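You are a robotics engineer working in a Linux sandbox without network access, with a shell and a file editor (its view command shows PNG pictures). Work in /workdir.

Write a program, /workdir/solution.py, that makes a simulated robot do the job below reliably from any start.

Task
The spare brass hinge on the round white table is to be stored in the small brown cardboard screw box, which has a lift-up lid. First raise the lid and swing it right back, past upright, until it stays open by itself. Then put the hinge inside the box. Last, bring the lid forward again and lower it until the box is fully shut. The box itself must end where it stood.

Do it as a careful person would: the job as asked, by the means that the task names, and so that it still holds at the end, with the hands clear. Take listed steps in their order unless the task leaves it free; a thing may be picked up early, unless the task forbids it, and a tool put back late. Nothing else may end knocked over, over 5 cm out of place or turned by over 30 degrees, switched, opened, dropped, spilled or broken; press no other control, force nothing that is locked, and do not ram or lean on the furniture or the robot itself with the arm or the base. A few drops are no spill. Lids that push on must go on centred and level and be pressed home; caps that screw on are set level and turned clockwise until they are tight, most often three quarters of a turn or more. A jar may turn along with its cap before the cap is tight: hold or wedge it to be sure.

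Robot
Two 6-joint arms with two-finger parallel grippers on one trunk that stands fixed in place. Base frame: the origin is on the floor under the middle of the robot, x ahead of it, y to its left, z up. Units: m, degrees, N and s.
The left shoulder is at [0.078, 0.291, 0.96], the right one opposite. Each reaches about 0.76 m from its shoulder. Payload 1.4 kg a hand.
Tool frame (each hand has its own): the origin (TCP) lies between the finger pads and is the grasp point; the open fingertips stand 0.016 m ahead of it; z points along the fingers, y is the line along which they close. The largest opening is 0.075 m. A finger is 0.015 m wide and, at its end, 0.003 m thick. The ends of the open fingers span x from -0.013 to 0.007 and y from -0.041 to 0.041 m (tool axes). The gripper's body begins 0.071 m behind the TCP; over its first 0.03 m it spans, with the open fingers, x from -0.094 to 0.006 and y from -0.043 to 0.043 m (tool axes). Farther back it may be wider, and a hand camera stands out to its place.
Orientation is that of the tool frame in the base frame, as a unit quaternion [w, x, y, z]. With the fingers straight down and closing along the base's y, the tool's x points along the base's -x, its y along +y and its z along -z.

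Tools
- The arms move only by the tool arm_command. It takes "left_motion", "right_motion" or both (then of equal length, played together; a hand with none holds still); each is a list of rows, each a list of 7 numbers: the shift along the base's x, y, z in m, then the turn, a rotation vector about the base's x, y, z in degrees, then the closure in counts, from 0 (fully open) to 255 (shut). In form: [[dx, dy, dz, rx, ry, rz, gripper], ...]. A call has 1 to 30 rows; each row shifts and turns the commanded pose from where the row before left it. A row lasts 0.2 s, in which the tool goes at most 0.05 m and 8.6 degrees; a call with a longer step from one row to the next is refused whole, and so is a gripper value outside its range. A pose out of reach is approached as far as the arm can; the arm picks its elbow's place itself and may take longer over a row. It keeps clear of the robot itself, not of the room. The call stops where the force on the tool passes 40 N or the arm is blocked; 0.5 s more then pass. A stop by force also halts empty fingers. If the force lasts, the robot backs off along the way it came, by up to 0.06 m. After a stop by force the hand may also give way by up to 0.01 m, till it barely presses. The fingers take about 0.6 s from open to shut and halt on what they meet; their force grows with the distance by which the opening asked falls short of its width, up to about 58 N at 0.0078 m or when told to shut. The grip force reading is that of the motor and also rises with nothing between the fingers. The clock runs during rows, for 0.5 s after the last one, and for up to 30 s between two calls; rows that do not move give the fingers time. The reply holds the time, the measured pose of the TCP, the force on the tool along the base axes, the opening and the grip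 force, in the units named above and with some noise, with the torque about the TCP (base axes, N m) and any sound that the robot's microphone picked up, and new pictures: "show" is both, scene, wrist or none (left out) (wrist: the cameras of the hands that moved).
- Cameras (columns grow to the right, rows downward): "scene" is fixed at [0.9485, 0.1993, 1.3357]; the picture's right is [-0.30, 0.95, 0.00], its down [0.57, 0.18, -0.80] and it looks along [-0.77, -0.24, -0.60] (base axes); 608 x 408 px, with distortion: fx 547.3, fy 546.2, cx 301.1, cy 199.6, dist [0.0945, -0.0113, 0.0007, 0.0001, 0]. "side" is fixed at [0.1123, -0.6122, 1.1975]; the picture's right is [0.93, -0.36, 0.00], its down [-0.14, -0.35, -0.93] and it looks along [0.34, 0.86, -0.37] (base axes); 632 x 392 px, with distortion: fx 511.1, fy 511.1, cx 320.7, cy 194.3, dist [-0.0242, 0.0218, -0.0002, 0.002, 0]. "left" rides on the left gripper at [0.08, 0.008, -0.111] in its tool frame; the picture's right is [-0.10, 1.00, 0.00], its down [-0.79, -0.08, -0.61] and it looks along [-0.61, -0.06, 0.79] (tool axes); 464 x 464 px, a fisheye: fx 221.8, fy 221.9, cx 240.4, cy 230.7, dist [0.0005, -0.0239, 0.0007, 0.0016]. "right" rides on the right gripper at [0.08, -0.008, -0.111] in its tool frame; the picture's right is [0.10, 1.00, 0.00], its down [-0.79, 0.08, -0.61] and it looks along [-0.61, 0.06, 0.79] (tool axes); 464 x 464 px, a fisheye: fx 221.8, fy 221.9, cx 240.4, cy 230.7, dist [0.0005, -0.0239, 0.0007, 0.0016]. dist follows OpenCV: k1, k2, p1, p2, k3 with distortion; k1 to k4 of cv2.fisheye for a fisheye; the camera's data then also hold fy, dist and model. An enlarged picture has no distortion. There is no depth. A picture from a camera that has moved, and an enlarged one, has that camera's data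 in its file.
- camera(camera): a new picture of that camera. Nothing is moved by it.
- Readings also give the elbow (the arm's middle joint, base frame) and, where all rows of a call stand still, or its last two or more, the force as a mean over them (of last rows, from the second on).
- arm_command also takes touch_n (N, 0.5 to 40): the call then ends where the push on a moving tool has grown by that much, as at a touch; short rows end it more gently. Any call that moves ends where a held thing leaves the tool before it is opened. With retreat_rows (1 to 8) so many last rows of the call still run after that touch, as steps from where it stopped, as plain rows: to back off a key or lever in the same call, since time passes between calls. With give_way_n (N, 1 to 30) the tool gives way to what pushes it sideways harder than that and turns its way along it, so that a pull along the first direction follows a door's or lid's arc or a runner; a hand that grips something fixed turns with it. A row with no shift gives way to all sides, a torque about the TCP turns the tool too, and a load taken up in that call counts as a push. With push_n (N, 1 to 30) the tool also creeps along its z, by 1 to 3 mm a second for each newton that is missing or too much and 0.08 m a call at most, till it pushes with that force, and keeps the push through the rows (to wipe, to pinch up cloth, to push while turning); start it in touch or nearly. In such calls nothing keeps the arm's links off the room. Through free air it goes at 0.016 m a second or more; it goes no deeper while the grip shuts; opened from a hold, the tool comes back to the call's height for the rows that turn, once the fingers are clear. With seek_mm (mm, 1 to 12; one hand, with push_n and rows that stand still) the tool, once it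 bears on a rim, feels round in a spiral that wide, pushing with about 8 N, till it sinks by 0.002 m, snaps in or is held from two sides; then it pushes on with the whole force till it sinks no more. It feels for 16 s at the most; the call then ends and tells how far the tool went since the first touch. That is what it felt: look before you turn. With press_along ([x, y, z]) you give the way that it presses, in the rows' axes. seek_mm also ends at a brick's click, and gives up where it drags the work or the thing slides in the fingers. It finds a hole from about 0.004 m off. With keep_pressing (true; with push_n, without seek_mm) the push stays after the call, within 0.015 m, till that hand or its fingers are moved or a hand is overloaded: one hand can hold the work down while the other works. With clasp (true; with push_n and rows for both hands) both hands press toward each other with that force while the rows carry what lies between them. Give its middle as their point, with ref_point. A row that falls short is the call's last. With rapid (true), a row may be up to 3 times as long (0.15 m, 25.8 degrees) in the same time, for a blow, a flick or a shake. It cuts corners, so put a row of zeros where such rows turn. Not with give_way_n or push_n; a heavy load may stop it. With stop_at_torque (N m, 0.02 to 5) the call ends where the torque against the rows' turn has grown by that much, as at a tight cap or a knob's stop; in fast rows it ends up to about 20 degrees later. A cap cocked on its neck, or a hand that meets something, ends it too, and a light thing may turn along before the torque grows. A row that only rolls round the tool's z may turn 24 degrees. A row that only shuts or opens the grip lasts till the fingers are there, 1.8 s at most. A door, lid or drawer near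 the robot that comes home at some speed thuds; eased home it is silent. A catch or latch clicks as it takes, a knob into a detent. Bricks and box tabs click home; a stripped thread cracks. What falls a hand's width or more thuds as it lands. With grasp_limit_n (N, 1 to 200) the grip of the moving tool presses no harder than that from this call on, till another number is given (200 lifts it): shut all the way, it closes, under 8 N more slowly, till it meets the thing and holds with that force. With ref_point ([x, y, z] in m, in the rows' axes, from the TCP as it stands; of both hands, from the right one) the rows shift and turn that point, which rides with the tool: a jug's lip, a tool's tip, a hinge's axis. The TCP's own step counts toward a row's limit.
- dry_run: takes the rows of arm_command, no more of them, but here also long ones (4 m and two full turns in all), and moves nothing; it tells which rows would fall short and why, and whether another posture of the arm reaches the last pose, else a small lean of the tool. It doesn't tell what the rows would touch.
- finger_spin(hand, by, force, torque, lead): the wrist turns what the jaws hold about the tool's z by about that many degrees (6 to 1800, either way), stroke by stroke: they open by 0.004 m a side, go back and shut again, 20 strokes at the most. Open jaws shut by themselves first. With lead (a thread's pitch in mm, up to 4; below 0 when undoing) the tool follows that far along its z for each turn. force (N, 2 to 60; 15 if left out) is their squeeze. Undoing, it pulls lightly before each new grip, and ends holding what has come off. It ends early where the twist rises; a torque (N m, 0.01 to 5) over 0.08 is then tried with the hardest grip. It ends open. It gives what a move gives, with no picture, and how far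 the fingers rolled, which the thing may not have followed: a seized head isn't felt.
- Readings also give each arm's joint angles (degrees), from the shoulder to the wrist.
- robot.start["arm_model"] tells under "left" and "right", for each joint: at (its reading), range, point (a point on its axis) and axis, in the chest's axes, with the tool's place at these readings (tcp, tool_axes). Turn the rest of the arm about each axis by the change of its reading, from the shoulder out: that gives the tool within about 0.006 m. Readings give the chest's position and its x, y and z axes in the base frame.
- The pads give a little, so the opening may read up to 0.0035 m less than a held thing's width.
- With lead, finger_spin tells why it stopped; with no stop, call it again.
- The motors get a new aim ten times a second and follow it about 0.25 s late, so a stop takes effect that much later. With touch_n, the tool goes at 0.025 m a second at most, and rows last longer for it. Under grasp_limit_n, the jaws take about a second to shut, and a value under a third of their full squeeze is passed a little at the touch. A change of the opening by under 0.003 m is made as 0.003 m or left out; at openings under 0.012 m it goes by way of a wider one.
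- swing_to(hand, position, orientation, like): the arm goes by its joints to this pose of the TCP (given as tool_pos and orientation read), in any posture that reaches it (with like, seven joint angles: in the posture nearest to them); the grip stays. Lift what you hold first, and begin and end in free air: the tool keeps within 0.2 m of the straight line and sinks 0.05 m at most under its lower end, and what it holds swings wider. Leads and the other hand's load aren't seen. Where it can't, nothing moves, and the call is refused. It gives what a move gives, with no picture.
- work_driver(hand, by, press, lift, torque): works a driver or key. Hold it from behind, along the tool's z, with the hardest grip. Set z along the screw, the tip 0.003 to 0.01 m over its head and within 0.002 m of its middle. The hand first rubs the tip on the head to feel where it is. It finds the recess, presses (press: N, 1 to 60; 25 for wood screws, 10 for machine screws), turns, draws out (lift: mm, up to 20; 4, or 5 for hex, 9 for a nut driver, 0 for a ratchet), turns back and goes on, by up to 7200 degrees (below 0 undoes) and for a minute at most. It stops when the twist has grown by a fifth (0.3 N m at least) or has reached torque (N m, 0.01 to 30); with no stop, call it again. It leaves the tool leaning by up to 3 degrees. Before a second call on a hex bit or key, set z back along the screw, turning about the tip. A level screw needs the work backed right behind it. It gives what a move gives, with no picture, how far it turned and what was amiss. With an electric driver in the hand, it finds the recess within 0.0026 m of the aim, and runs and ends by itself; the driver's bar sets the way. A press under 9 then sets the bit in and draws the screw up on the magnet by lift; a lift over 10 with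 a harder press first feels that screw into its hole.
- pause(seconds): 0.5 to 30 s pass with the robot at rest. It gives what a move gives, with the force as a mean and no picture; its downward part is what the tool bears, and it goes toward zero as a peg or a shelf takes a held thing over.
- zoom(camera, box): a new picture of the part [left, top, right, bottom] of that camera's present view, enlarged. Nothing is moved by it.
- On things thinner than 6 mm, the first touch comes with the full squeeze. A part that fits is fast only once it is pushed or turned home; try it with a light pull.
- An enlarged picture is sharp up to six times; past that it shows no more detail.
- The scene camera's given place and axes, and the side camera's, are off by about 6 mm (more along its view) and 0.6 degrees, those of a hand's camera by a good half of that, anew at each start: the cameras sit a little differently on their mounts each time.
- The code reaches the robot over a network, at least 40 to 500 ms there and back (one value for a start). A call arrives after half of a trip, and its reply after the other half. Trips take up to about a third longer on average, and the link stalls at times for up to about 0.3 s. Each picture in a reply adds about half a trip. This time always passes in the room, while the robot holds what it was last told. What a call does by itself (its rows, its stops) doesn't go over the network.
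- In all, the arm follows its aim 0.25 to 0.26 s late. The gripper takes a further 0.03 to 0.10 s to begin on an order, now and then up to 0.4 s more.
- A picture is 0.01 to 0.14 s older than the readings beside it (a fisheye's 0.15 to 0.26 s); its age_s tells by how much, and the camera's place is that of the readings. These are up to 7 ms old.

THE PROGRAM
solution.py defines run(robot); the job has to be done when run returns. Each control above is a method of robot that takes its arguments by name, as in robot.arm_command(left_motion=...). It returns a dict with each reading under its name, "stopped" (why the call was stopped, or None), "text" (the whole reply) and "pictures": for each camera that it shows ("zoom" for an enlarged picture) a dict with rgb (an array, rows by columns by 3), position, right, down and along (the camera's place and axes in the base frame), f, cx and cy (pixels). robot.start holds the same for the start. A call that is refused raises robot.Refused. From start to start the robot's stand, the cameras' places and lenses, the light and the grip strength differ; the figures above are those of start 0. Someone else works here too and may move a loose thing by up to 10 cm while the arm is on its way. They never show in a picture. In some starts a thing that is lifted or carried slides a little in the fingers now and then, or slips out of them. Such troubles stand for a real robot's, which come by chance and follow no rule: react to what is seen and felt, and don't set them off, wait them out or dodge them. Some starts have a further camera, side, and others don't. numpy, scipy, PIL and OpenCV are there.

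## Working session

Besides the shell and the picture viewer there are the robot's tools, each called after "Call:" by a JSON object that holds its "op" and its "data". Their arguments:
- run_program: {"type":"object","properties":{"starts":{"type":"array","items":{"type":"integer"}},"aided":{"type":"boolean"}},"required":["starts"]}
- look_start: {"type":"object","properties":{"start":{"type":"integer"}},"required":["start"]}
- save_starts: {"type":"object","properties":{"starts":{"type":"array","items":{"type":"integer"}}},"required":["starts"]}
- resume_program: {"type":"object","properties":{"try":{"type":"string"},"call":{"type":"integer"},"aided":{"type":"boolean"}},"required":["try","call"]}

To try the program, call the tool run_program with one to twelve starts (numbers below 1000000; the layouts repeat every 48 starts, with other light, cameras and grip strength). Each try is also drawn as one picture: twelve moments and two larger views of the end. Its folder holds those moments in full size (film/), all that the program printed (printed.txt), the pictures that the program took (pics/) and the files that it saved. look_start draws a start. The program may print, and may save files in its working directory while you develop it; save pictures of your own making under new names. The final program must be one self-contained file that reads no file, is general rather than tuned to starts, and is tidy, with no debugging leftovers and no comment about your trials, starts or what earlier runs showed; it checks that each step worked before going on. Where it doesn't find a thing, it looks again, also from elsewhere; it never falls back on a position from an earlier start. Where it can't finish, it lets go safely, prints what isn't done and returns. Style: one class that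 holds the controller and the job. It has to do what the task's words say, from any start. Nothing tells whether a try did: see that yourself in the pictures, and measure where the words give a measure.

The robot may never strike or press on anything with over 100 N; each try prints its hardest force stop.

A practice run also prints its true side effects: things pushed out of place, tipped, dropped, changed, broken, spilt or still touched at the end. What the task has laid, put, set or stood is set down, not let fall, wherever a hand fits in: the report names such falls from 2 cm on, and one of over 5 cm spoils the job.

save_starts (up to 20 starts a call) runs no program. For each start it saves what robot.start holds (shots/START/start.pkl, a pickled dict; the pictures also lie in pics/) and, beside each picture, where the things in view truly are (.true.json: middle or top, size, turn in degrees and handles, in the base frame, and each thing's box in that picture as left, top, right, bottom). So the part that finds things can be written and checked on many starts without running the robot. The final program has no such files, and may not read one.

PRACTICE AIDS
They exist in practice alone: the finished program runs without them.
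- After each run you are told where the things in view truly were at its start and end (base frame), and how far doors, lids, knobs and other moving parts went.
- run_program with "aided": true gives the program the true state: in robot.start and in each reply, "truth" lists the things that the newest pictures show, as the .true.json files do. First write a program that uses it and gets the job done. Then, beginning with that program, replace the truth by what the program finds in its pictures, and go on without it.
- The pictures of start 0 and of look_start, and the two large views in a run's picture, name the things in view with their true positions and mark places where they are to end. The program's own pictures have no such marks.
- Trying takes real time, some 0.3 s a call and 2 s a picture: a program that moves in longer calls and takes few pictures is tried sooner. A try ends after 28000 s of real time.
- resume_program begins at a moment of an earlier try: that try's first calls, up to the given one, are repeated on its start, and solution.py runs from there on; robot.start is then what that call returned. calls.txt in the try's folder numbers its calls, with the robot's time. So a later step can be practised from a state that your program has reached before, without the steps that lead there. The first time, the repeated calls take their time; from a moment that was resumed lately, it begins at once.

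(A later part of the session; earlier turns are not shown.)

Call:
{"op": "run_program", "data": {"starts": [5136,5137,5138,5139,5144,5149,5154,5159,5161,5166,5171,5180], "aided": false}}

```text
start 5136: the program ran to its end; ended at 196 s after 151 calls; force stops 0; side effects: none; picture: runs/061_start5136/film.png
truly, at the start (base frame, m): screw box lid middle [0.458, 0.069, 0.771], turned to -0.0 degrees (shut 0.0, open 150.0); hinge middle [0.52, -0.076, 0.723], turned 90.0 degrees; brown screw box middle [0.46, 0.07, 0.745], turned 120.0 degrees; screw box flap middle [0.496, 0.091, 0.77], turned to 4.0 degrees (shut 90.0, open 0.0)
truly, at the end (base frame, m): screw box lid middle [0.458, 0.066, 0.771], turned to -0.0 degrees (shut 0.0, open 150.0); hinge middle [0.449, 0.061, 0.735], turned -149.0 degrees; brown screw box middle [0.46, 0.068, 0.745], turned 121.0 degrees; corner block middle [0.13, -0.645, 0.822], turned 98.0 degrees; short rail middle [0.41, -0.65, 0.81], turned -179.0 degrees; long rail middle [0.565, -0.531, 0.83], turned 180.0 degrees; long rail middle [0.58, -0.528, 0.81], turned -180.0 degrees; wood screw middle [0.424, 0.08, 0.727], turned -58.0 degrees; screw box flap middle [0.496, 0.089, 0.771], turned to 1.4 degrees (shut 90.0, open 0.0); corner block middle [0.055, -0.65, 0.822], turned 85.0 degrees; wood screw middle [0.434, 0.082, 0.726], turned 121.0 degrees
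truly, parts that move: screw box lid turns from 0 (shut) to 150 (open) degrees: -0 at the start, -0 to 147.7 on the way, -0 at the end; screw box flap turns from 90 (shut) to 0 (open) degrees: 4 at the start, 0.1 to 4 on the way, 1.4 at the end
The hinge is in the shut box.

start 5137: the program ran to its end; ended at 190 s after 131 calls; force stops 0; side effects: none; picture: runs/061_start5137/film.png
truly, at the start (base frame, m): screw box lid middle [0.372, -0.204, 0.771], turned to -0.0 degrees (shut 0.0, open 150.0); hinge middle [0.314, -0.351, 0.723], turned 45.0 degrees; brown screw box middle [0.375, -0.205, 0.745], turned 75.0 degrees; screw box flap middle [0.415, -0.216, 0.77], turned to 4.0 degrees (shut 90.0, open 0.0)
truly, at the end (base frame, m): screw box lid middle [0.367, -0.205, 0.771], turned to -0.0 degrees (shut 0.0, open 150.0); hinge middle [0.357, -0.202, 0.735], turned 167.0 degrees; brown screw box middle [0.369, -0.206, 0.745], turned 77.0 degrees; screw box flap middle [0.41, -0.215, 0.771], turned to 1.4 degrees (shut 90.0, open 0.0)
truly, parts that move: screw box lid turns from 0 (shut) to 150 (open) degrees: -0 at the start, -0 to 143 on the way, -0 at the end; screw box flap turns from 90 (shut) to 0 (open) degrees: 4 at the start, 0.9 to 4 on the way, 1.4 at the end
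The hinge is in the shut box.

start 5138: the program ran to its end; ended at 322 s after 228 calls; force stops 0; side effects: none; picture: runs/061_start5138/film.png
truly, at the start (base frame, m): screw box lid middle [0.358, 0.019, 0.771], turned to -0.0 degrees (shut 0.0, open 150.0); hinge middle [0.42, -0.126, 0.723], turned 90.0 degrees; brown screw box middle [0.36, 0.02, 0.745], turned 120.0 degrees; screw box flap middle [0.396, 0.041, 0.77], turned to 4.0 degrees (shut 90.0, open 0.0)
truly, at the end (base frame, m): screw box lid middle [0.356, 0.018, 0.771], turned to -0.0 degrees (shut 0.0, open 150.0); hinge middle [0.347, 0.012, 0.735], turned -150.0 degrees; brown screw box middle [0.358, 0.019, 0.745], turned 120.0 degrees; long rail middle [0.465, -0.581, 0.83], turned 180.0 degrees; long rail middle [0.48, -0.578, 0.81], turned -180.0 degrees; short rail middle [0.31, -0.7, 0.81], turned -179.0 degrees; screw box flap middle [0.394, 0.04, 0.771], turned to 1.4 degrees (shut 90.0, open 0.0)
truly, parts that move: screw box lid turns from 0 (shut) to 150 (open) degrees: -0 at the start, -0 to 150 on the way, -0 at the end; screw box flap turns from 90 (shut) to 0 (open) degrees: 4 at the start, 0 to 4 on the way, 1.4 at the end
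Setback: the right arm stopped: stopped in row 5 (right hand): the held thing left the tool; the commanded pose is now the measured one.
Setback: the right arm stopped: stopped in row 6 (right hand): the held thing left the tool; the commanded pose is now the measured one.
The hinge is in the shut box.

start 5139: the program ran to its end; ended at 276 s after 216 calls; force stops 0; side effects: none; picture: runs/061_start5139/film.png
truly, at the start (base frame, m): screw box lid middle [0.408, 0.069, 0.771], turned to -0.0 degrees (shut 0.0, open 150.0); hinge middle [0.47, -0.076, 0.723], turned 90.0 degrees; brown screw box middle [0.41, 0.07, 0.745], turned 120.0 degrees; screw box flap middle [0.446, 0.091, 0.77], turned to 4.0 degrees (shut 90.0, open 0.0)
truly, at the end (base frame, m): screw box lid middle [0.409, 0.063, 0.771], turned to -0.0 degrees (shut 0.0, open 150.0); hinge middle [0.401, 0.056, 0.735], turned -146.0 degrees; brown screw box middle [0.411, 0.065, 0.745], turned 124.0 degrees; long rail middle [0.515, -0.531, 0.83], turned 180.0 degrees; long rail middle [0.53, -0.528, 0.81], turned -180.0 degrees; short rail middle [0.36, -0.65, 0.81], turned -179.0 degrees; screw box flap middle [0.445, 0.087, 0.771], turned to 1.4 degrees (shut 90.0, open 0.0); corner block middle [0.08, -0.645, 0.822], turned 98.0 degrees
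truly, parts that move: screw box lid turns from 0 (shut) to 150 (open) degrees: -0 at the start, -0 to 147.1 on the way, -0 at the end; screw box flap turns from 90 (shut) to 0 (open) degrees: 4 at the start, 0.7 to 4 on the way, 1.4 at the end
Setback: the right arm stopped: stopped in row 6 (right hand): the held thing left the tool; the commanded pose is now the measured one.
Setback: the hinge no longer lay where it had been seen.
The hinge is in the shut box.

start 5144: the program ran to its end; ended at 56 s after 52 calls; force stops 0; side effects: none; picture: runs/061_start5144/film.png
truly, at the start (base frame, m): screw box lid middle [0.458, 0.069, 0.771], turned to -0.0 degrees (shut 0.0, open 150.0); hinge middle [0.52, -0.076, 0.723], turned 90.0 degrees; brown screw box middle [0.46, 0.07, 0.745], turned 120.0 degrees; screw box flap middle [0.496, 0.091, 0.77], turned to 4.0 degrees (shut 90.0, open 0.0)
truly, at the end (base frame, m): screw box lid middle [0.458, 0.069, 0.771], turned to -0.0 degrees (shut 0.0, open 150.0); hinge middle [0.52, -0.076, 0.723], turned 90.0 degrees; brown screw box middle [0.46, 0.07, 0.745], turned 120.0 degrees; corner block middle [0.13, -0.645, 0.822], turned 98.0 degrees; long rail middle [0.565, -0.531, 0.83], turned 180.0 degrees; short rail middle [0.41, -0.65, 0.81], turned -179.0 degrees; long rail middle [0.58, -0.528, 0.81], turned -180.0 degrees; screw box flap middle [0.496, 0.091, 0.77], turned to 4.0 degrees (shut 90.0, open 0.0); corner block middle [0.055, -0.65, 0.822], turned 85.0 degrees
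truly, parts that move: screw box lid turns from 0 (shut) to 150 (open) degrees: -0 at the start, -0 to -0 on the way, -0 at the end; screw box flap turns from 90 (shut) to 0 (open) degrees: 4 at the start, 4 to 4 on the way, 4 at the end
Setback: the lid was out of reach.
Setback: the lid was out of reach.
Setback: the lid was out of reach.
Setback: the lid was out of reach.
Setback: the lid was out of reach.
Setback: the lid was out of reach.
Setback: the lid was out of reach.
Setback: the lid was out of reach.
Setback: the lid was out of reach.
Setback: the lid was out of reach.
Setback: the lid was out of reach.
Setback: the lid was out of reach.
Setback: the lid was out of reach.
Setback: the lid was out of reach.
Setback: the lid was out of reach.
Not done: opening the lid, putting the hinge into the box, shutting the lid, leaving the box where it stood

start 5149: the program ran to its end; ended at 207 s after 144 calls; force stops 0; side effects: none; picture: runs/061_start5149/film.png
truly, at the start (base frame, m): screw box lid middle [0.372, -0.204, 0.771], turned to -0.0 degrees (shut 0.0, open 150.0); hinge middle [0.314, -0.351, 0.723], turned 45.0 degrees; brown screw box middle [0.375, -0.205, 0.745], turned 75.0 degrees; screw box flap middle [0.415, -0.216, 0.77], turned to 4.0 degrees (shut 90.0, open 0.0)
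truly, at the end (base frame, m): screw box lid middle [0.367, -0.206, 0.771], turned to -0.0 degrees (shut 0.0, open 150.0); hinge middle [0.356, -0.206, 0.735], turned 169.0 degrees; brown screw box middle [0.37, -0.207, 0.745], turned 78.0 degrees; screw box flap middle [0.41, -0.216, 0.771], turned to 1.9 degrees (shut 90.0, open 0.0); wood screw middle [0.349, -0.232, 0.727], turned 78.0 degrees; wood screw middle [0.369, -0.234, 0.727], turned 78.0 degrees; wood screw middle [0.339, -0.228, 0.726], turned -104.0 degrees; wood screw middle [0.359, -0.234, 0.726], turned -104.0 degrees; wood screw middle [0.388, -0.24, 0.727], turned 77.0 degrees; wood screw middle [0.379, -0.235, 0.726], turned -104.0 degrees
truly, parts that move: screw box lid turns from 0 (shut) to 150 (open) degrees: -0 at the start, -0 to 145.9 on the way, -0 at the end; screw box flap turns from 90 (shut) to 0 (open) degrees: 4 at the start, 1.6 to 4 on the way, 1.9 at the end
The hinge is in the shut box.

start 5154: the program ran to its end; ended at 204 s after 162 calls; force stops 0; side effects: none; picture: runs/061_start5154/film.png
truly, at the start (base frame, m): screw box lid middle [0.358, 0.019, 0.771], turned to -0.0 degrees (shut 0.0, open 150.0); hinge middle [0.42, -0.126, 0.723], turned 90.0 degrees; brown screw box middle [0.36, 0.02, 0.745], turned 120.0 degrees; screw box flap middle [0.396, 0.041, 0.77], turned to 4.0 degrees (shut 90.0, open 0.0); mud kitchen frame middle [0.676, 0.221, 0.72], turned 121.0 degrees
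truly, at the end (base frame, m): screw box lid middle [0.356, 0.02, 0.771], turned to -0.0 degrees (shut 0.0, open 150.0); hinge middle [0.346, 0.014, 0.735], turned -151.0 degrees; brown screw box middle [0.358, 0.021, 0.745], turned 119.0 degrees; long rail middle [0.465, -0.581, 0.83], turned 180.0 degrees; long rail middle [0.48, -0.578, 0.81], turned -180.0 degrees; short rail middle [0.31, -0.7, 0.81], turned -179.0 degrees; screw box flap middle [0.394, 0.041, 0.771], turned to 1.5 degrees (shut 90.0, open 0.0)
truly, parts that move: screw box lid turns from 0 (shut) to 150 (open) degrees: -0 at the start, -0 to 148.5 on the way, -0 at the end; screw box flap turns from 90 (shut) to 0 (open) degrees: 4 at the start, 0.2 to 4 on the way, 1.5 at the end
Setback: the hinge no longer lay where it had been seen.
The hinge is in the shut box.

start 5159: the program ran to its end; ended at 201 s after 136 calls; force stops 0; side effects: none; picture: runs/061_start5159/film.png
truly, at the start (base frame, m): screw box lid middle [0.408, 0.069, 0.771], turned to -0.0 degrees (shut 0.0, open 150.0); hinge middle [0.47, -0.076, 0.723], turned 90.0 degrees; brown screw box middle [0.41, 0.07, 0.745], turned 120.0 degrees; screw box flap middle [0.446, 0.091, 0.77], turned to 4.0 degrees (shut 90.0, open 0.0)
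truly, at the end (base frame, m): screw box lid middle [0.408, 0.062, 0.771], turned to -0.0 degrees (shut 0.0, open 150.0); hinge middle [0.399, 0.057, 0.735], turned -148.0 degrees; brown screw box middle [0.41, 0.063, 0.745], turned 122.0 degrees; long rail middle [0.515, -0.531, 0.83], turned 180.0 degrees; long rail middle [0.53, -0.528, 0.81], turned -180.0 degrees; short rail middle [0.36, -0.65, 0.81], turned -179.0 degrees; screw box flap middle [0.445, 0.085, 0.771], turned to 1.4 degrees (shut 90.0, open 0.0); corner block middle [0.08, -0.645, 0.822], turned 98.0 degrees; corner block middle [0.005, -0.65, 0.822], turned 85.0 degrees
truly, parts that move: screw box lid turns from 0 (shut) to 150 (open) degrees: -0 at the start, -0 to 149.2 on the way, -0 at the end; screw box flap turns from 90 (shut) to 0 (open) degrees: 4 at the start, 0.6 to 4 on the way, 1.4 at the end
The hinge is in the shut box.

start 5161: the program ran to its end; ended at 213 s after 172 calls; force stops 0; side effects: none; picture: runs/061_start5161/film.png
truly, at the start (base frame, m): screw box lid middle [0.358, 0.019, 0.771], turned to -0.0 degrees (shut 0.0, open 150.0); hinge middle [0.42, -0.126, 0.723], turned 90.0 degrees; brown screw box middle [0.36, 0.02, 0.745], turned 120.0 degrees; screw box flap middle [0.396, 0.041, 0.77], turned to 4.0 degrees (shut 90.0, open 0.0); mud kitchen frame middle [0.676, 0.221, 0.72], turned 121.0 degrees
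truly, at the end (base frame, m): screw box lid middle [0.354, 0.019, 0.771], turned to -0.0 degrees (shut 0.0, open 150.0); hinge middle [0.345, 0.014, 0.735], turned -151.0 degrees; brown screw box middle [0.356, 0.02, 0.745], turned 119.0 degrees; long rail middle [0.465, -0.581, 0.83], turned 180.0 degrees; long rail middle [0.48, -0.578, 0.81], turned -180.0 degrees; screw box flap middle [0.392, 0.04, 0.771], turned to 1.4 degrees (shut 90.0, open 0.0); short rail middle [0.31, -0.7, 0.81], turned -179.0 degrees
truly, parts that move: screw box lid turns from 0 (shut) to 150 (open) degrees: -0 at the start, -0 to 148.8 on the way, -0 at the end; screw box flap turns from 90 (shut) to 0 (open) degrees: 4 at the start, 0 to 4 on the way, 1.4 at the end
Setback: the hinge no longer lay where it had been seen.
The hinge is in the shut box.

start 5166: the program ran to its end; ended at 240 s after 181 calls; force stops 0; side effects: none; picture: runs/061_start5166/film.png
truly, at the start (base frame, m): screw box lid middle [0.372, -0.204, 0.771], turned to -0.0 degrees (shut 0.0, open 150.0); hinge middle [0.314, -0.351, 0.723], turned 45.0 degrees; brown screw box middle [0.375, -0.205, 0.745], turned 75.0 degrees; screw box flap middle [0.415, -0.216, 0.77], turned to 4.0 degrees (shut 90.0, open 0.0); mud kitchen frame middle [0.74, -0.287, 0.72], turned 76.0 degrees
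truly, at the end (base frame, m): screw box lid middle [0.372, -0.203, 0.771], turned to -0.0 degrees (shut 0.0, open 150.0); hinge middle [0.362, -0.2, 0.735], turned 168.0 degrees; brown screw box middle [0.375, -0.203, 0.745], turned 78.0 degrees; screw box flap middle [0.415, -0.212, 0.771], turned to 1.4 degrees (shut 90.0, open 0.0)
truly, parts that move: screw box lid turns from 0 (shut) to 150 (open) degrees: -0 at the start, -0 to 143.6 on the way, -0 at the end; screw box flap turns from 90 (shut) to 0 (open) degrees: 4 at the start, 0 to 4 on the way, 1.4 at the end
Setback: the hinge no longer lay where it had been seen.
The hinge is in the shut box.

start 5171: the program ran to its end; ended at 182 s after 137 calls; force stops 0; side effects: none; picture: runs/061_start5171/film.png
truly, at the start (base frame, m): screw box lid middle [0.408, 0.069, 0.771], turned to -0.0 degrees (shut 0.0, open 150.0); hinge middle [0.47, -0.076, 0.723], turned 90.0 degrees; brown screw box middle [0.41, 0.07, 0.745], turned 120.0 degrees; screw box flap middle [0.446, 0.091, 0.77], turned to 4.0 degrees (shut 90.0, open 0.0)
truly, at the end (base frame, m): screw box lid middle [0.409, 0.062, 0.771], turned to -0.0 degrees (shut 0.0, open 150.0); hinge middle [0.4, 0.058, 0.735], turned -148.0 degrees; brown screw box middle [0.411, 0.064, 0.745], turned 121.0 degrees; long rail middle [0.515, -0.531, 0.83], turned 180.0 degrees; long rail middle [0.53, -0.528, 0.81], turned -180.0 degrees; short rail middle [0.36, -0.65, 0.81], turned -179.0 degrees; screw box flap middle [0.446, 0.085, 0.771], turned to 1.4 degrees (shut 90.0, open 0.0); corner block middle [0.08, -0.645, 0.822], turned 98.0 degrees
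truly, parts that move: screw box lid turns from 0 (shut) to 150 (open) degrees: -0 at the start, -0 to 146.8 on the way, -0 at the end; screw box flap turns from 90 (shut) to 0 (open) degrees: 4 at the start, 0.1 to 4 on the way, 1.4 at the end
The hinge is in the shut box.

start 5180: the program ran to its end; ended at 207 s after 138 calls; force stops 0; side effects: none; picture: runs/061_start5180/film.png
truly, at the start (base frame, m): screw box lid middle [0.408, 0.069, 0.771], turned to -0.0 degrees (shut 0.0, open 150.0); hinge middle [0.47, -0.076, 0.723], turned 90.0 degrees; brown screw box middle [0.41, 0.07, 0.745], turned 120.0 degrees; screw box flap middle [0.446, 0.091, 0.77], turned to 4.0 degrees (shut 90.0, open 0.0); mud kitchen frame middle [0.726, 0.271, 0.72], turned 121.0 degrees
truly, at the end (base frame, m): screw box lid middle [0.409, 0.061, 0.771], turned to -0.0 degrees (shut 0.0, open 150.0); hinge middle [0.401, 0.056, 0.735], turned -148.0 degrees; brown screw box middle [0.412, 0.063, 0.745], turned 122.0 degrees; long rail middle [0.515, -0.531, 0.83], turned 180.0 degrees; long rail middle [0.53, -0.528, 0.81], turned -180.0 degrees; short rail middle [0.36, -0.65, 0.81], turned -179.0 degrees; screw box flap middle [0.447, 0.085, 0.771], turned to 1.4 degrees (shut 90.0, open 0.0); corner block middle [0.08, -0.645, 0.822], turned 98.0 degrees
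truly, parts that move: screw box lid turns from 0 (shut) to 150 (open) degrees: -0 at the start, -0 to 147.9 on the way, -0 at the end; screw box flap turns from 90 (shut) to 0 (open) degrees: 4 at the start, 0.6 to 4 on the way, 1.4 at the end
The hinge is in the shut box.
```

View /workdir/runs/060_start3050/film.png

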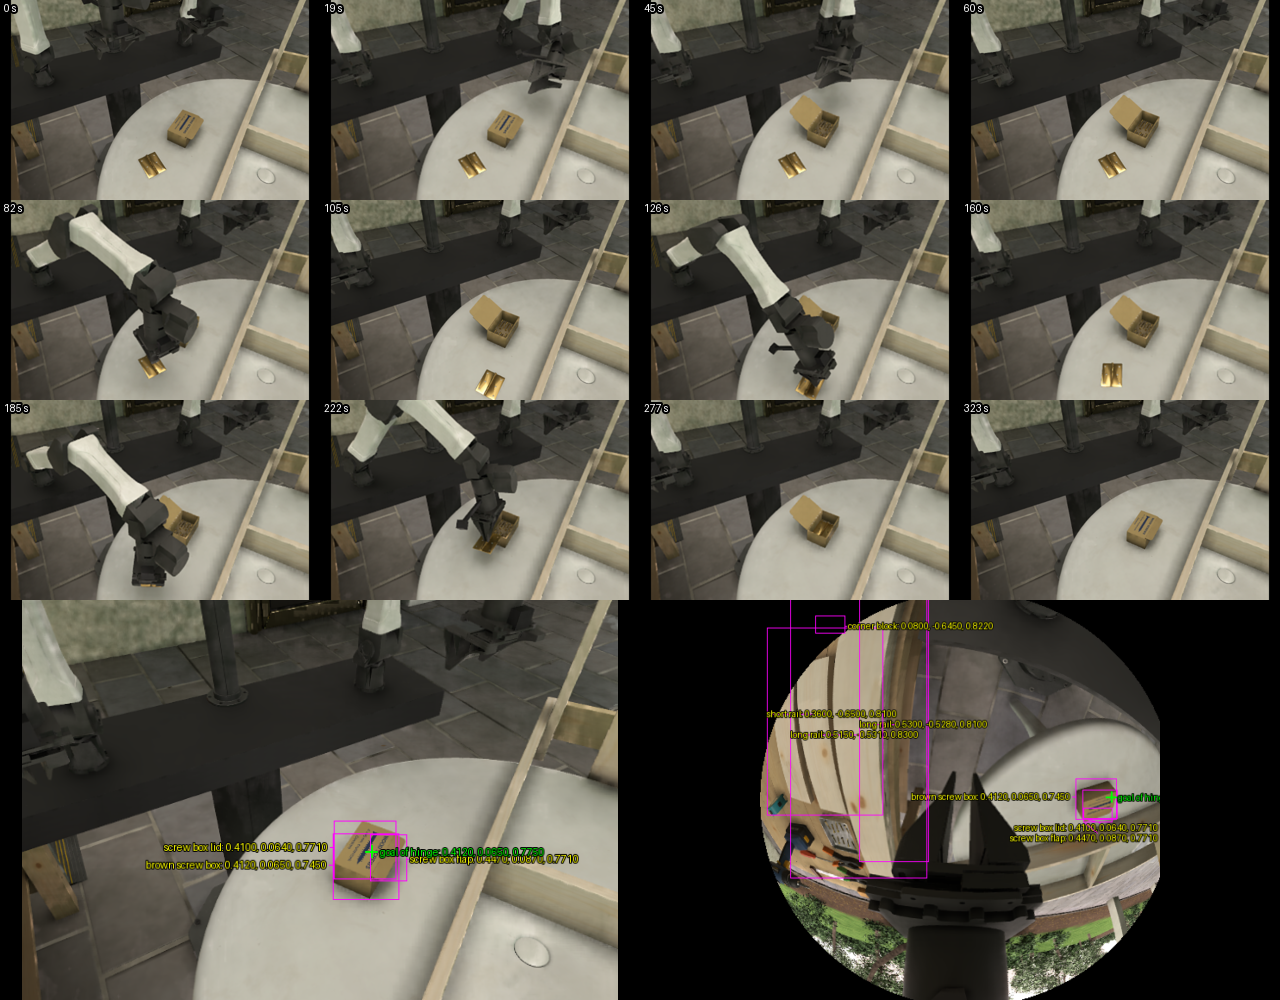

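```bash
cd /workdir; ls runs | tail -15; ls runs/061_start5144; cat runs/061_start5144/printed.txt | head -40; cat runs/061_start5144/calls.txt | head -60
```

```text
060_start3055
060_start3060
060_start3067
061_start5136
061_start5137
061_start5138
061_start5139
061_start5144
061_start5149
061_start5154
061_start5159
061_start5161
061_start5166
061_start5171
061_start5180
calls.txt
film
film.png
pics
printed.txt
solution.py
Setback: the lid was out of reach.
Setback: the lid was out of reach.
Setback: the lid was out of reach.
Setback: the lid was out of reach.
Setback: the lid was out of reach.
Setback: the lid was out of reach.
Setback: the lid was out of reach.
Setback: the lid was out of reach.
Setback: the lid was out of reach.
Setback: the lid was out of reach.
Setback: the lid was out of reach.
Setback: the lid was out of reach.
Setback: the lid was out of reach.
Setback: the lid was out of reach.
Setback: the lid was out of reach.
Not done: opening the lid, putting the hinge into the box, shutting the lid, leaving the box where it stood
1 1.2 s pause
2 1.3 s camera
3 1.5 s zoom
4 1.9 s zoom
5 2.3 s zoom
6 2.7 s zoom
7 3.1 s zoom
8 5.6 s arm_command
9 8.6 s arm_command
10 10.4 s pause
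11 11.5 s pause
12 11.7 s zoom
13 13.7 s pause
14 14.8 s pause
15 14.9 s zoom
16 16.9 s pause
17 18.0 s pause
18 18.1 s zoom
19 20.2 s pause
20 21.4 s pause
21 21.5 s zoom
22 23.6 s pause
23 24.7 s pause
24 24.8 s zoom
25 26.9 s pause
26 28.1 s pause
27 28.2 s zoom
28 30.3 s pause
29 31.4 s pause
30 31.5 s zoom
31 33.6 s pause
32 34.7 s pause
33 34.8 s zoom
34 36.9 s pause
35 38.0 s pause
36 38.2 s zoom
37 40.2 s pause
38 41.3 s pause
39 41.4 s zoom
40 43.4 s pause
41 44.5 s pause
42 44.6 s zoom
43 46.6 s pause
44 47.7 s pause
45 47.8 s zoom
46 49.8 s pause
47 50.9 s pause
48 51.0 s zoom
49 53.1 s pause
50 54.2 s pause
51 54.3 s zoom
52 56.3 s pause
```

```bash
cd /workdir; sed -n 1,420p dev/sol.py
```

```text
"""Open the screw box, lay the brass hinge in it and shut it again.

Box and hinge are located by fitting their outlines to enlarged pictures. A fixed camera gives
the first estimate; a hand's own camera, calibrated on its fingertips, corrects that arm's
readings before every contact. Poses are 4 x 4 matrices, lengths metres, angles degrees.
"""
import itertools
from contextlib import suppress
from types import SimpleNamespace

import cv2
import numpy as np
from numpy.linalg import inv, norm
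from scipy.ndimage import gaussian_filter1d, map_coordinates
from scipy.spatial.transform import Rotation

SIDES = {'left': 1, 'right': -1}
UP = np.array([0.0, 0.0, 1.0])
ATTEMPTS = 15
DRAG_EVERY = 4  # of so many approaches that do not lift the hinge, one slides it elsewhere

# Arm and gripper; points are in the tool frame.
DOWN = np.diag([-1.0, 1.0, -1.0])
JOINTS = [0, 1, 3, 4, 5, 6]
JOINT_LAG = np.array([0.2, 0.7, 0.45, 0.35, 0.3, 0.25])  # friction keeps joints this far behind
STRAIGHT_ELBOW = 32  # a straighter arm is hard to steer
OVERREACH = 6  # how far a corrected pose may pass a joint's planning limit
FREE_LAG, HELD_UP = 0.005, 0.025  # how far short of its goal a free hand ends, and one that has met something
WORK_DEPTHS = np.array([0.4, 0.1])  # how far under the chest a table can be worked on
TABLE_DOUBT = np.array([-0.04, 0.04])  # how far cameras may disagree on the table's height
FULL_GAP, PUSH_GAP, PICK_GAP, RELEASE_GAP, DRAG_GAP = 0.075, 0.04, 0.028, 0.013, 0.004
TIP_AHEAD = 0.016
TIP_HALF_WIDTH = 0.0075
TIP_CORNER = np.array([0.0065, 0.039, 0.0155])  # outermost point of an open finger, as pictured
HAND_BULK = [(x, side * y, z) for side in (1, -1) for x, y, z in (
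    *np.linspace((0.007, 0.018, 0.016), (0.006, 0.043, -0.071), 4),  # a finger's straight edge
    *np.linspace((-0.013, 0.02, 0), (-0.094, 0.043, -0.071), 12),  # its sloping back
    (0.09, 0.02, -0.095), (0.05, 0.02, -0.02))]  # the camera and its line of sight
CLEAR_SHARE = 0.55  # of an outline has to be seen to tell what a thing is
WIDEST_ZOOM = 1.05  # radians off a fisheye's axis, beyond which a picture is not enlarged

# Box frame: origin in the middle of its base, x toward the flap, y along the lid's fold.
BOX_HALF_WIDTH, BOX_HALF_LENGTH, BOX_HEIGHT = 0.035, 0.0582, 0.05
LID_PIVOT = np.array([-0.035, 0.0, 0.0514])
LID_LENGTH, CARD = 0.0647, 0.0012
FLAP_LENGTH, FLAP_HALF_WIDTH, FLAP_CORNER = 0.0236, 0.0533, 0.009
LID_ANGLES = (0, 15, 35, 60, 90, 120, 145)  # guesses at a lid that has been moved
LID_AJAR = 5  # a lid that measures less lies on the rim
LID_BACK = 142  # the finger carries the lid this far
LID_OPEN, LID_SHUT = 138, 2  # what the lid has to measure afterwards
LEANS = ((70, 68), (70, 62), (68, 55), (62, 50), (55, 42), (50, 36))  # of the hand, before and behind the box
SCREWS_TOP = 0.012
BESIDE_BOX = 0.12  # how far from the box's middle the grasp is checked
ENTRY_ROLL = 15  # tilt of the hinge as it passes the rim
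BRASS_GLIMPSE, BRASS_SHARE = 0.07, 0.25  # of the floor is hidden by a hinge on the rim, and by one inside
BOX_DRIFT = 0.009  # a box that is farther off is pushed back
BOX_ASTRAY = 0.02  # a box that stays farther off is reported

# Hinge frame: origin in the middle of its underside, x along the knuckle.
HINGE_HALF_LENGTH, HINGE_HALF_WIDTH, LEAF, KNUCKLE_RADIUS = 0.038, 0.0305, 0.002, 0.0035


def turn(x=0.0, y=0.0, z=0.0):
    return cv2.Rodrigues(np.radians([x, y, z]))[0]


def turn_vector(rotation):
    return Rotation.from_matrix(rotation[:3, :3]).as_rotvec(degrees=True)


def turn_between(a, b):
    return Rotation.align_vectors([b / norm(b)], [a / norm(a)])[0].as_matrix()


def frame(place=(0, 0, 0), rotation=np.eye(3)):
    pose = np.eye(4)
    pose[:3, :3], pose[:3, 3] = rotation, place
    return pose


def shift(x=0.0, y=0.0, z=0.0):
    return frame((x, y, z))


def apply(pose, points):
    return np.asarray(points) @ pose[:3, :3].T + pose[:3, 3]


def levelled(pose, pivot=None):
    """A pose turned upright about a point, or else about its own origin."""
    pivot = pose[:3, 3] if pivot is None else pivot
    return frame(pivot, turn_between(pose[:3, 2], UP)) @ frame(-pivot) @ pose


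def step_between(a, b):
    """Shift and turn vector that lead from one pose to another."""
    return np.r_[b[:3, 3] - a[:3, 3], turn_vector(b @ inv(a))]


def apart(a, b):
    """Distance and angle between two poses."""
    return norm(step_between(a, b).reshape(2, 3), axis=1)


def prism(polygon, low, high):
    return np.array([[x, y, z] for z in (low, high) for x, y in polygon])


def mirrored(half):
    return [(x, side * y) for x, y in half for side in (1, -1)]


def box_shape(lid):
    """Body, lid and flap as convex solids; the flap stands out in line with the lid."""
    body = prism(mirrored([(-BOX_HALF_WIDTH, BOX_HALF_LENGTH), (BOX_HALF_WIDTH, BOX_HALF_LENGTH)]),
                 0, BOX_HEIGHT)
    top = prism(mirrored([(0, BOX_HALF_LENGTH), (LID_LENGTH, BOX_HALF_LENGTH)]), -CARD / 2, CARD / 2)
    corner = [(FLAP_LENGTH + FLAP_CORNER * (np.cos(a) - 1), FLAP_HALF_WIDTH + FLAP_CORNER * (np.sin(a) - 1))
              for a in np.radians([0, 30, 60, 90])]
    tab = prism(mirrored([(0, FLAP_HALF_WIDTH)] + corner), -CARD / 2, CARD / 2)
    lid_pose = frame(LID_PIVOT, turn(y=-lid))
    return [body, apply(lid_pose, top), apply(lid_pose @ shift(x=LID_LENGTH), tab)]


def hinge_shape():
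    """Leaves and knuckle as convex solids."""
    leaves = prism(mirrored([(-HINGE_HALF_LENGTH, HINGE_HALF_WIDTH), (HINGE_HALF_LENGTH, HINGE_HALF_WIDTH)]),
                   0, LEAF)
    ring = [(KNUCKLE_RADIUS * np.cos(a), KNUCKLE_RADIUS * (1 + np.sin(a))) for a in np.radians(range(0, 360, 45))]
    return [leaves, prism(ring, -HINGE_HALF_LENGTH, HINGE_HALF_LENGTH)[:, [2, 0, 1]]]


def camera_pose(picture):
    return frame(picture['position'], np.array([picture['right'], picture['down'], picture['along']]).T)


def project(picture, points):
    """Pixels of points given in the camera's frame."""
    x = points[:, :2] / np.maximum(points[:, 2:], 1e-3)
    r = norm(x, axis=1, keepdims=True) + 1e-9
    if picture.get('model') == 'fisheye':
        a = np.arctan(r)
        x = x * a / r * np.polyval([*picture['dist'][::-1], 1], a * a)
    elif picture.get('model') == 'radial':
        x = x * np.polyval([picture['dist'][1], picture['dist'][0], 1], np.minimum(r * r, 1))
    return x * [picture['f'], picture.get('fy', picture['f'])] + [picture['cx'], picture['cy']]


def sight_line(picture, pixel):
    """Unit direction of a pixel of an enlarged picture, in the camera's frame."""
    line = np.array([pixel[0] - picture['cx'], pixel[1] - picture['cy'], picture['f']])
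    return line / norm(line)


def analyse(picture, pose):
    """A picture taken from a pose, balanced on the white table, with brownness, brightness and glare."""
    image = cv2.GaussianBlur(picture['rgb'].astype(np.float32), (0, 0), 0.7)
    bright = image.mean(2)
    brown = (image[..., 0] - image[..., 2]) / (bright + 8)
    table = bright >= np.percentile(bright, 70)
    table &= abs(brown - np.percentile(brown[table], 25)) < 0.05
    image /= np.maximum(np.median(image[table], 0), 1)
    bright = image.mean(2)
    brown = (image[..., 0] - image[..., 2]) / (bright + 0.05)
    glare = np.clip((bright - 1.04) / 0.1, 0, 1) * (picture['rgb'].max(2) > 235)
    patches = cv2.connectedComponents(np.pad(glare > 0.3, 1, constant_values=True).astype(np.uint8))[1]
    glare[patches[1:-1, 1:-1] == patches[0, 0]] = 0  # what runs out of the picture is well lit table
    return SimpleNamespace(picture=picture, pose=pose, image=image, bright=bright, brown=brown,
                           mask=(brown > 0.3) & (bright > 0.12), glare=glare)


def pixels(view, pose, points):
    return project(view.picture, apply(inv(view.pose) @ pose, points))


def blacked_out(view, pose, solids):
    """The view without what lies at or behind these solids."""
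    rgb = view.picture['rgb'].copy()
    for solid in solids:
        hull = cv2.convexHull(pixels(view, pose, solid).astype(np.int32))
        cv2.polylines(cv2.fillConvexPoly(rgb, hull, (0, 0, 0)), [hull], True, (0, 0, 0), 7)
    return analyse({**view.picture, 'rgb': rgb}, view.pose)


def blobs(view, gap):
    """Hulls of the brown patches that lie on the table, the best surrounded first."""
    patch = np.ones((gap, gap), np.uint8)
    mask = cv2.morphologyEx(view.mask.astype(np.uint8), cv2.MORPH_CLOSE, patch)
    table = (abs(view.brown) < 0.18) & (view.bright > 0.45)
    found = []
    for contour in cv2.findContours(mask, cv2.RETR_LIST, cv2.CHAIN_APPROX_SIMPLE)[0]:
        hull = cv2.convexHull(contour)
        if cv2.contourArea(contour, oriented=True) < -6 * gap ** 2:
            near = cv2.dilate(cv2.fillConvexPoly(np.zeros_like(mask), hull, 1), patch)
            share = table[cv2.dilate(near, patch) > near]
            if share.size and share.mean() > 0.45:
                found.append((share.mean(), hull))
    return [hull for _, hull in sorted(found, key=lambda item: -item[0])]


def blob_poses(view, hull, solids):
    """Upright poses, one for each heading, in which the solids have the blob's place and size."""
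    def measure(polygon):
        m = cv2.moments(polygon)
        return sight_line(view.picture, (m['m10'] / m['m00'], m['m01'] / m['m00'])), np.sqrt(m['m00'])

    line, size = measure(hull)
    corners = np.concatenate(solids)
    for heading in range(0, 360, 15):
        place = line * 0.5
        for _ in range(3):
            pose = frame(apply(view.pose, place), turn(z=heading))
            own_line, own_size = measure(cv2.convexHull(pixels(view, pose, corners).astype(np.float32)))
            place = turn_between(own_line, line) @ place * own_size / size
        yield frame(apply(view.pose, place), turn(z=heading))


def align(view, pose, solids, reach):
    """Slide the silhouette by up to reach pixels onto the brown area; gives score and pose."""
    evidence = np.select([view.mask | (view.glare > 0.5), view.bright < 0.25], [1, 0], -1).astype(np.float32)[::2, ::2]
    shape = np.zeros(evidence.shape, np.uint8)
    for solid in solids:
        cv2.fillConvexPoly(shape, cv2.convexHull(np.round(pixels(view, pose, solid) / 2).astype(np.int32)), 1)
    template = 1.5 * shape - 0.5 * cv2.dilate(shape, np.ones((15, 15), np.uint8))
    scores = cv2.matchTemplate(np.pad(evidence, reach // 2), template.astype(np.float32), cv2.TM_CCORR)
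    row, column = np.unravel_index(scores.argmax(), scores.shape)
    middle = apply(inv(view.pose) @ pose, np.concatenate(solids).mean(0))
    offset = np.array([2 * column - reach, 2 * row - reach, 0]) * middle[2] / view.picture['f']
    return scores.max(), view.pose @ frame(rotation=turn_between(middle, middle + offset)) @ inv(view.pose) @ pose


def outline(solids):
    """Samples on the joint outline of projected solids: weights of their corners, outward normals."""
    hulls, first = [], 0
    for corners in solids:
        order = cv2.convexHull(corners.astype(np.float32), returnPoints=False).ravel()
        starts = corners[order]
        sides = np.roll(starts, -1, 0) - starts
        normals = sides[:, ::-1] * [1, -1] / (norm(sides, axis=1, keepdims=True) + 1e-9)
        normals *= np.sign(((starts - starts.mean(0)) * normals).sum())
        hulls.append((order + first, starts, sides, normals))
        first += len(corners)
    unit, weights, outward = np.eye(first), [], []
    for hull in hulls:
        for i, j, start, side, normal in zip(hull[0], np.roll(hull[0], -1), *hull[1:]):
            count = int(min(norm(side), 1500) / 5)
            along = (np.arange(count)[:, None] + 0.5) / max(count, 1)
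            for other in hulls:
                if other is not hull:
                    beyond = (start + along * side + 0.2 * normal) @ other[3].T - (other[1] * other[3]).sum(1)
                    along = along[beyond.max(1) > 0]
            weights.extend((1 - along) * unit[i] + along * unit[j])
            outward.extend([normal] * len(along))
    return np.reshape(weights, (-1, first)), np.reshape(outward, (-1, 2))


def find_edges(view, points, normals, reach):
    """Distance along each normal to a step from brown to table, and whether there is one."""
    steps = np.arange(-reach - 5, reach + 5.01, 0.5)
    lines = (points[:, None] + steps[None, :, None] * normals[:, None]).T[::-1].transpose(0, 2, 1)
    brown, glare, *colour = (map_coordinates(layer, lines, order=1, mode='nearest')
                             for layer in (view.brown, view.glare, *view.image.transpose(2, 0, 1)))
    colour = np.stack(colour, -1)
    brown = np.clip((brown - 0.15) / 0.25, glare, 1)
    drop = gaussian_filter1d(brown[:, :-12] - brown[:, 12:], 1.5, axis=1)
    drop = (drop * (1 - 0.3 * (steps[6:-6] / (reach + 2)) ** 2))[:, 4:-4]
    rows, best = np.arange(len(points)), drop.argmax(1) + 10
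    profile = colour[rows[:, None], best[:, None] + np.arange(-7, 8)]
    profile = profile - profile[:, -1:]
    inside = (profile * profile[:, :1]).sum(2) / ((profile[:, :1] ** 2).sum(2) + 1e-9)
    distance = steps[best - 7] + (np.clip(inside, 0, 1).sum(1) - 0.5) / 2
    edge = points + distance[:, None] * normals
    framed = (edge > 4).all(1) & (edge < np.array(view.brown.shape[::-1]) - 5).all(1)
    return distance, framed & (drop.max(1) > 0.5) & (colour[rows, best + 9].mean(1) > 0.33)


def fit_outline(view, shape, pose, angles, spread, swivel):
    """Fit a pose, and the shape's own angles, to the edges; spread is how far each may stray.

    The fit sets out from the pose turned by swivel: a wall seen edge-on can trap it on the wrong side.
    """
    middle = np.concatenate(shape(*angles)).mean(0)

    def varied(x):
        rotation = turn(*x[:3])
        return pose @ frame(middle - rotation @ middle + x[3:6] / 1000, rotation), np.add(angles, x[6:])

    def solids(x):
        moved, own = varied(x)
        return [pixels(view, moved, solid) for solid in shape(*own)]

    x, firmness = swivel * np.eye(len(spread))[2], np.diag(1.0 / np.square(spread))
    for reach in (30, 20, 12, 6, 4, 4):
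        weights, normals = outline(solids(x))
        if len(weights) < 20:
            return None
        points = weights @ np.concatenate(solids(x))
        distance, seen = find_edges(view, points, normals, reach)
        slopes = np.stack([((weights @ np.concatenate(solids(x + 0.01 * unit)) - points) * normals).sum(1) / 0.01
                           for unit in np.eye(len(x))], 1)
        change, scale = np.zeros(len(x)), reach / 5
        for _ in range(8):
            trust = seen / (scale ** 2 + (distance - slopes @ change) ** 2) / 2
            change = np.linalg.solve(slopes.T @ (trust[:, None] * slopes) + firmness,
                                     slopes.T @ (trust * distance) - firmness @ x)
        x += change
    pose, angles = varied(x)
    tolerance = max(1.2, 0.0005 * view.picture['f'] / norm(pose[:3, 3] - view.pose[:3, 3]))
    agreeing = seen & (abs(distance - slopes @ change) < tolerance)
    return SimpleNamespace(pose=pose, angles=angles, count=agreeing.sum(), share=agreeing.mean(),
                           purity=agreeing.sum() / max(seen.sum(), 1))


def best_fit(view, shape, guesses, spread, reach):
    """Fit the most promising of several (pose, angles) guesses."""
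    if shape is box_shape:  # only brass shines
        view = SimpleNamespace(**{**vars(view), 'glare': np.zeros_like(view.glare)})
    ranked = sorted(((*align(view, pose, shape(*angles), reach), angles) for pose, angles in guesses),
                    key=lambda guess: -guess[0])
    fits = [fit_outline(view, shape, pose, angles, spread, swivel)
            for (_, pose, angles), swivels in zip(ranked, ((0, -6, 6), (0,), (0,), (0,))) for swivel in swivels]
    return max(filter(None, fits), key=lambda fit: fit.count * fit.purity, default=None)


def fingertip_pixels(picture, expected):
    """The outermost pixel of either dark finger, or None unless both stand clear and bright-backed."""
    bright = cv2.GaussianBlur(picture['rgb'].max(2).astype(np.float32), (0, 0), 0.8)
    across = (expected[1] - expected[0]) / (2000 * TIP_CORNER[1])
    upward = np.array([across[1], -across[0]])
    columns, rows = np.arange(-16, 16, 0.1), np.arange(18, -24, -0.1)
    tips = []
    for centre in expected:
        grid = (centre + columns[None, :, None] * across + rows[:, None, None] * upward).astype(np.float32)
        patch = cv2.remap(bright, grid, None, cv2.INTER_LINEAR, borderMode=cv2.BORDER_REPLICATE)
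        dark, light = np.percentile(patch[-40:], 10), np.percentile(patch[:150], 60)
        labels = cv2.connectedComponents((patch < (dark + light) / 2).astype(np.uint8))[1]
        finger = labels == np.bincount(labels[-1], minlength=2)[1:].argmax() + 1
        top = np.argmax(finger.sum(1) >= 5)
        if light < 1.5 * dark or not 0 < top < len(rows) - 12 or not 28 <= finger[top + 12].sum() <= 48:
            return None
        tips.append(centre + columns[finger[top + 12]].mean() * across + rows[top] * upward)
    return tips


class HingeJob:
    """Controller of both arms and their cameras, and the job itself."""

    def __init__(self, robot):
        self.robot = robot
        self.state = robot.start
        self.lenses = robot.start['pictures']
        self.fixed_cameras = [name for name in self.lenses if name not in SIDES]
        self.arms = {hand: self.describe_arm(hand) for hand in SIDES}
        self.box = self.home = self.witness = self.hinge = self.transfer = None
        self.lid, self.lid_known = 0.0, True
        self.setbacks = []
        self.misses = {box_shape: 0, hinge_shape: 0}  # close looks in a row that did not find the thing
        self.approaches = 0  # to the hinge, since it was last lifted

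    # ---- Kinematics, in the frame of the arms' readings

    def describe_arm(self, hand):
        """An arm's model, its commanded pose and gap, and the corrections found by looking."""
        model = self.state['arm_model'][hand]
        chest = frame(self.state['chest position'], np.transpose(self.state['chest axes']))
        axes = np.array(model['axis'])[JOINTS] @ chest[:3, :3].T
        limits = np.array(model['range'], float)[JOINTS]
        limits[2, 0] = STRAIGHT_ELBOW
        tool = chest @ frame(model['tcp'], np.transpose(model['tool_axes']))
        return SimpleNamespace(
            rest=np.array(model['at'])[JOINTS], limits=limits, axes=axes / norm(axes, axis=1, keepdims=True),
            points=apply(chest, model['point'])[JOINTS], tool=frame(tool[:3, 3], turn(*turn_vector(tool))),
            aim=self.reading(hand), gap=FULL_GAP, offset=np.zeros(3), twist=np.eye(3), calibrated=False,
            mount=inv(self.reading(hand)) @ camera_pose(self.lenses[hand]), mount_error=np.zeros(3))

    def reading(self, hand):
        rotation = Rotation.from_quat(np.roll(self.state[f'{hand}_orientation'], -1))
        return frame(self.state[f'{hand}_tool_pos'], rotation.as_matrix())

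    def forward(self, hand, angles):
        """Tool pose at these joint angles, and its Jacobian."""
        arm = self.arms[hand]
        link, axes, points = np.eye(4), [], []
        for axis, point, angle in zip(arm.axes, arm.points, angles - arm.rest):
            axes.append(link[:3, :3] @ axis)
            points.append(apply(link, point))
            rotation = turn(*axis * angle)
            link = link @ frame(point - rotation @ point, rotation)
        pose = link @ arm.tool
        return pose, np.hstack([np.cross(axes, pose[:3, 3] - points), 0.3 * np.array(axes)]).T

    def solve(self, hand, pose, seed=None):
        """Joint angles for a pose, and how far they keep from their limits (negative: out of reach)."""
        angles = np.array(self.state[f'{hand}_joint angles'])[JOINTS] if seed is None else seed
        for _ in range(40):
            reached, jacobian = self.forward(hand, angles)
            error = np.r_[pose[:3, 3] - reached[:3, 3], 0.3 * np.radians(turn_vector(pose @ inv(reached)))]
            if norm(error) < 2e-5:
                break
            change = np.degrees(np.linalg.solve(jacobian.T @ jacobian + 1e-4 * np.eye(6), jacobian.T @ error))
            angles = (angles + change * min(1, 20 / abs(change).max()) + 180) % 360 - 180
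        low, high = self.arms[hand].limits.T
        return angles, min(*(angles - low), *(high - angles)) if norm(error) < 1e-3 else -90

    def heading(self, hand, place):
        """The turn about the upright with which an arm faces a place."""
        x, y, _ = place - self.arms[hand].points[1]
        return turn(z=np.degrees(np.arctan2(y, x)))

    def margin(self, hand, *poses):
        """The least room that any joint has left in these true poses."""
        return min(self.solve(hand, self.as_read(hand, pose), self.arms[hand].rest)[1] for pose in poses)

    # ---- Motion; poses are true ones, that is, corrected by the hand's last look

    def tool(self, hand):
        return self.as_true(hand, self.reading(hand))

    def as_true(self, hand, pose):
        arm = self.arms[hand]
```

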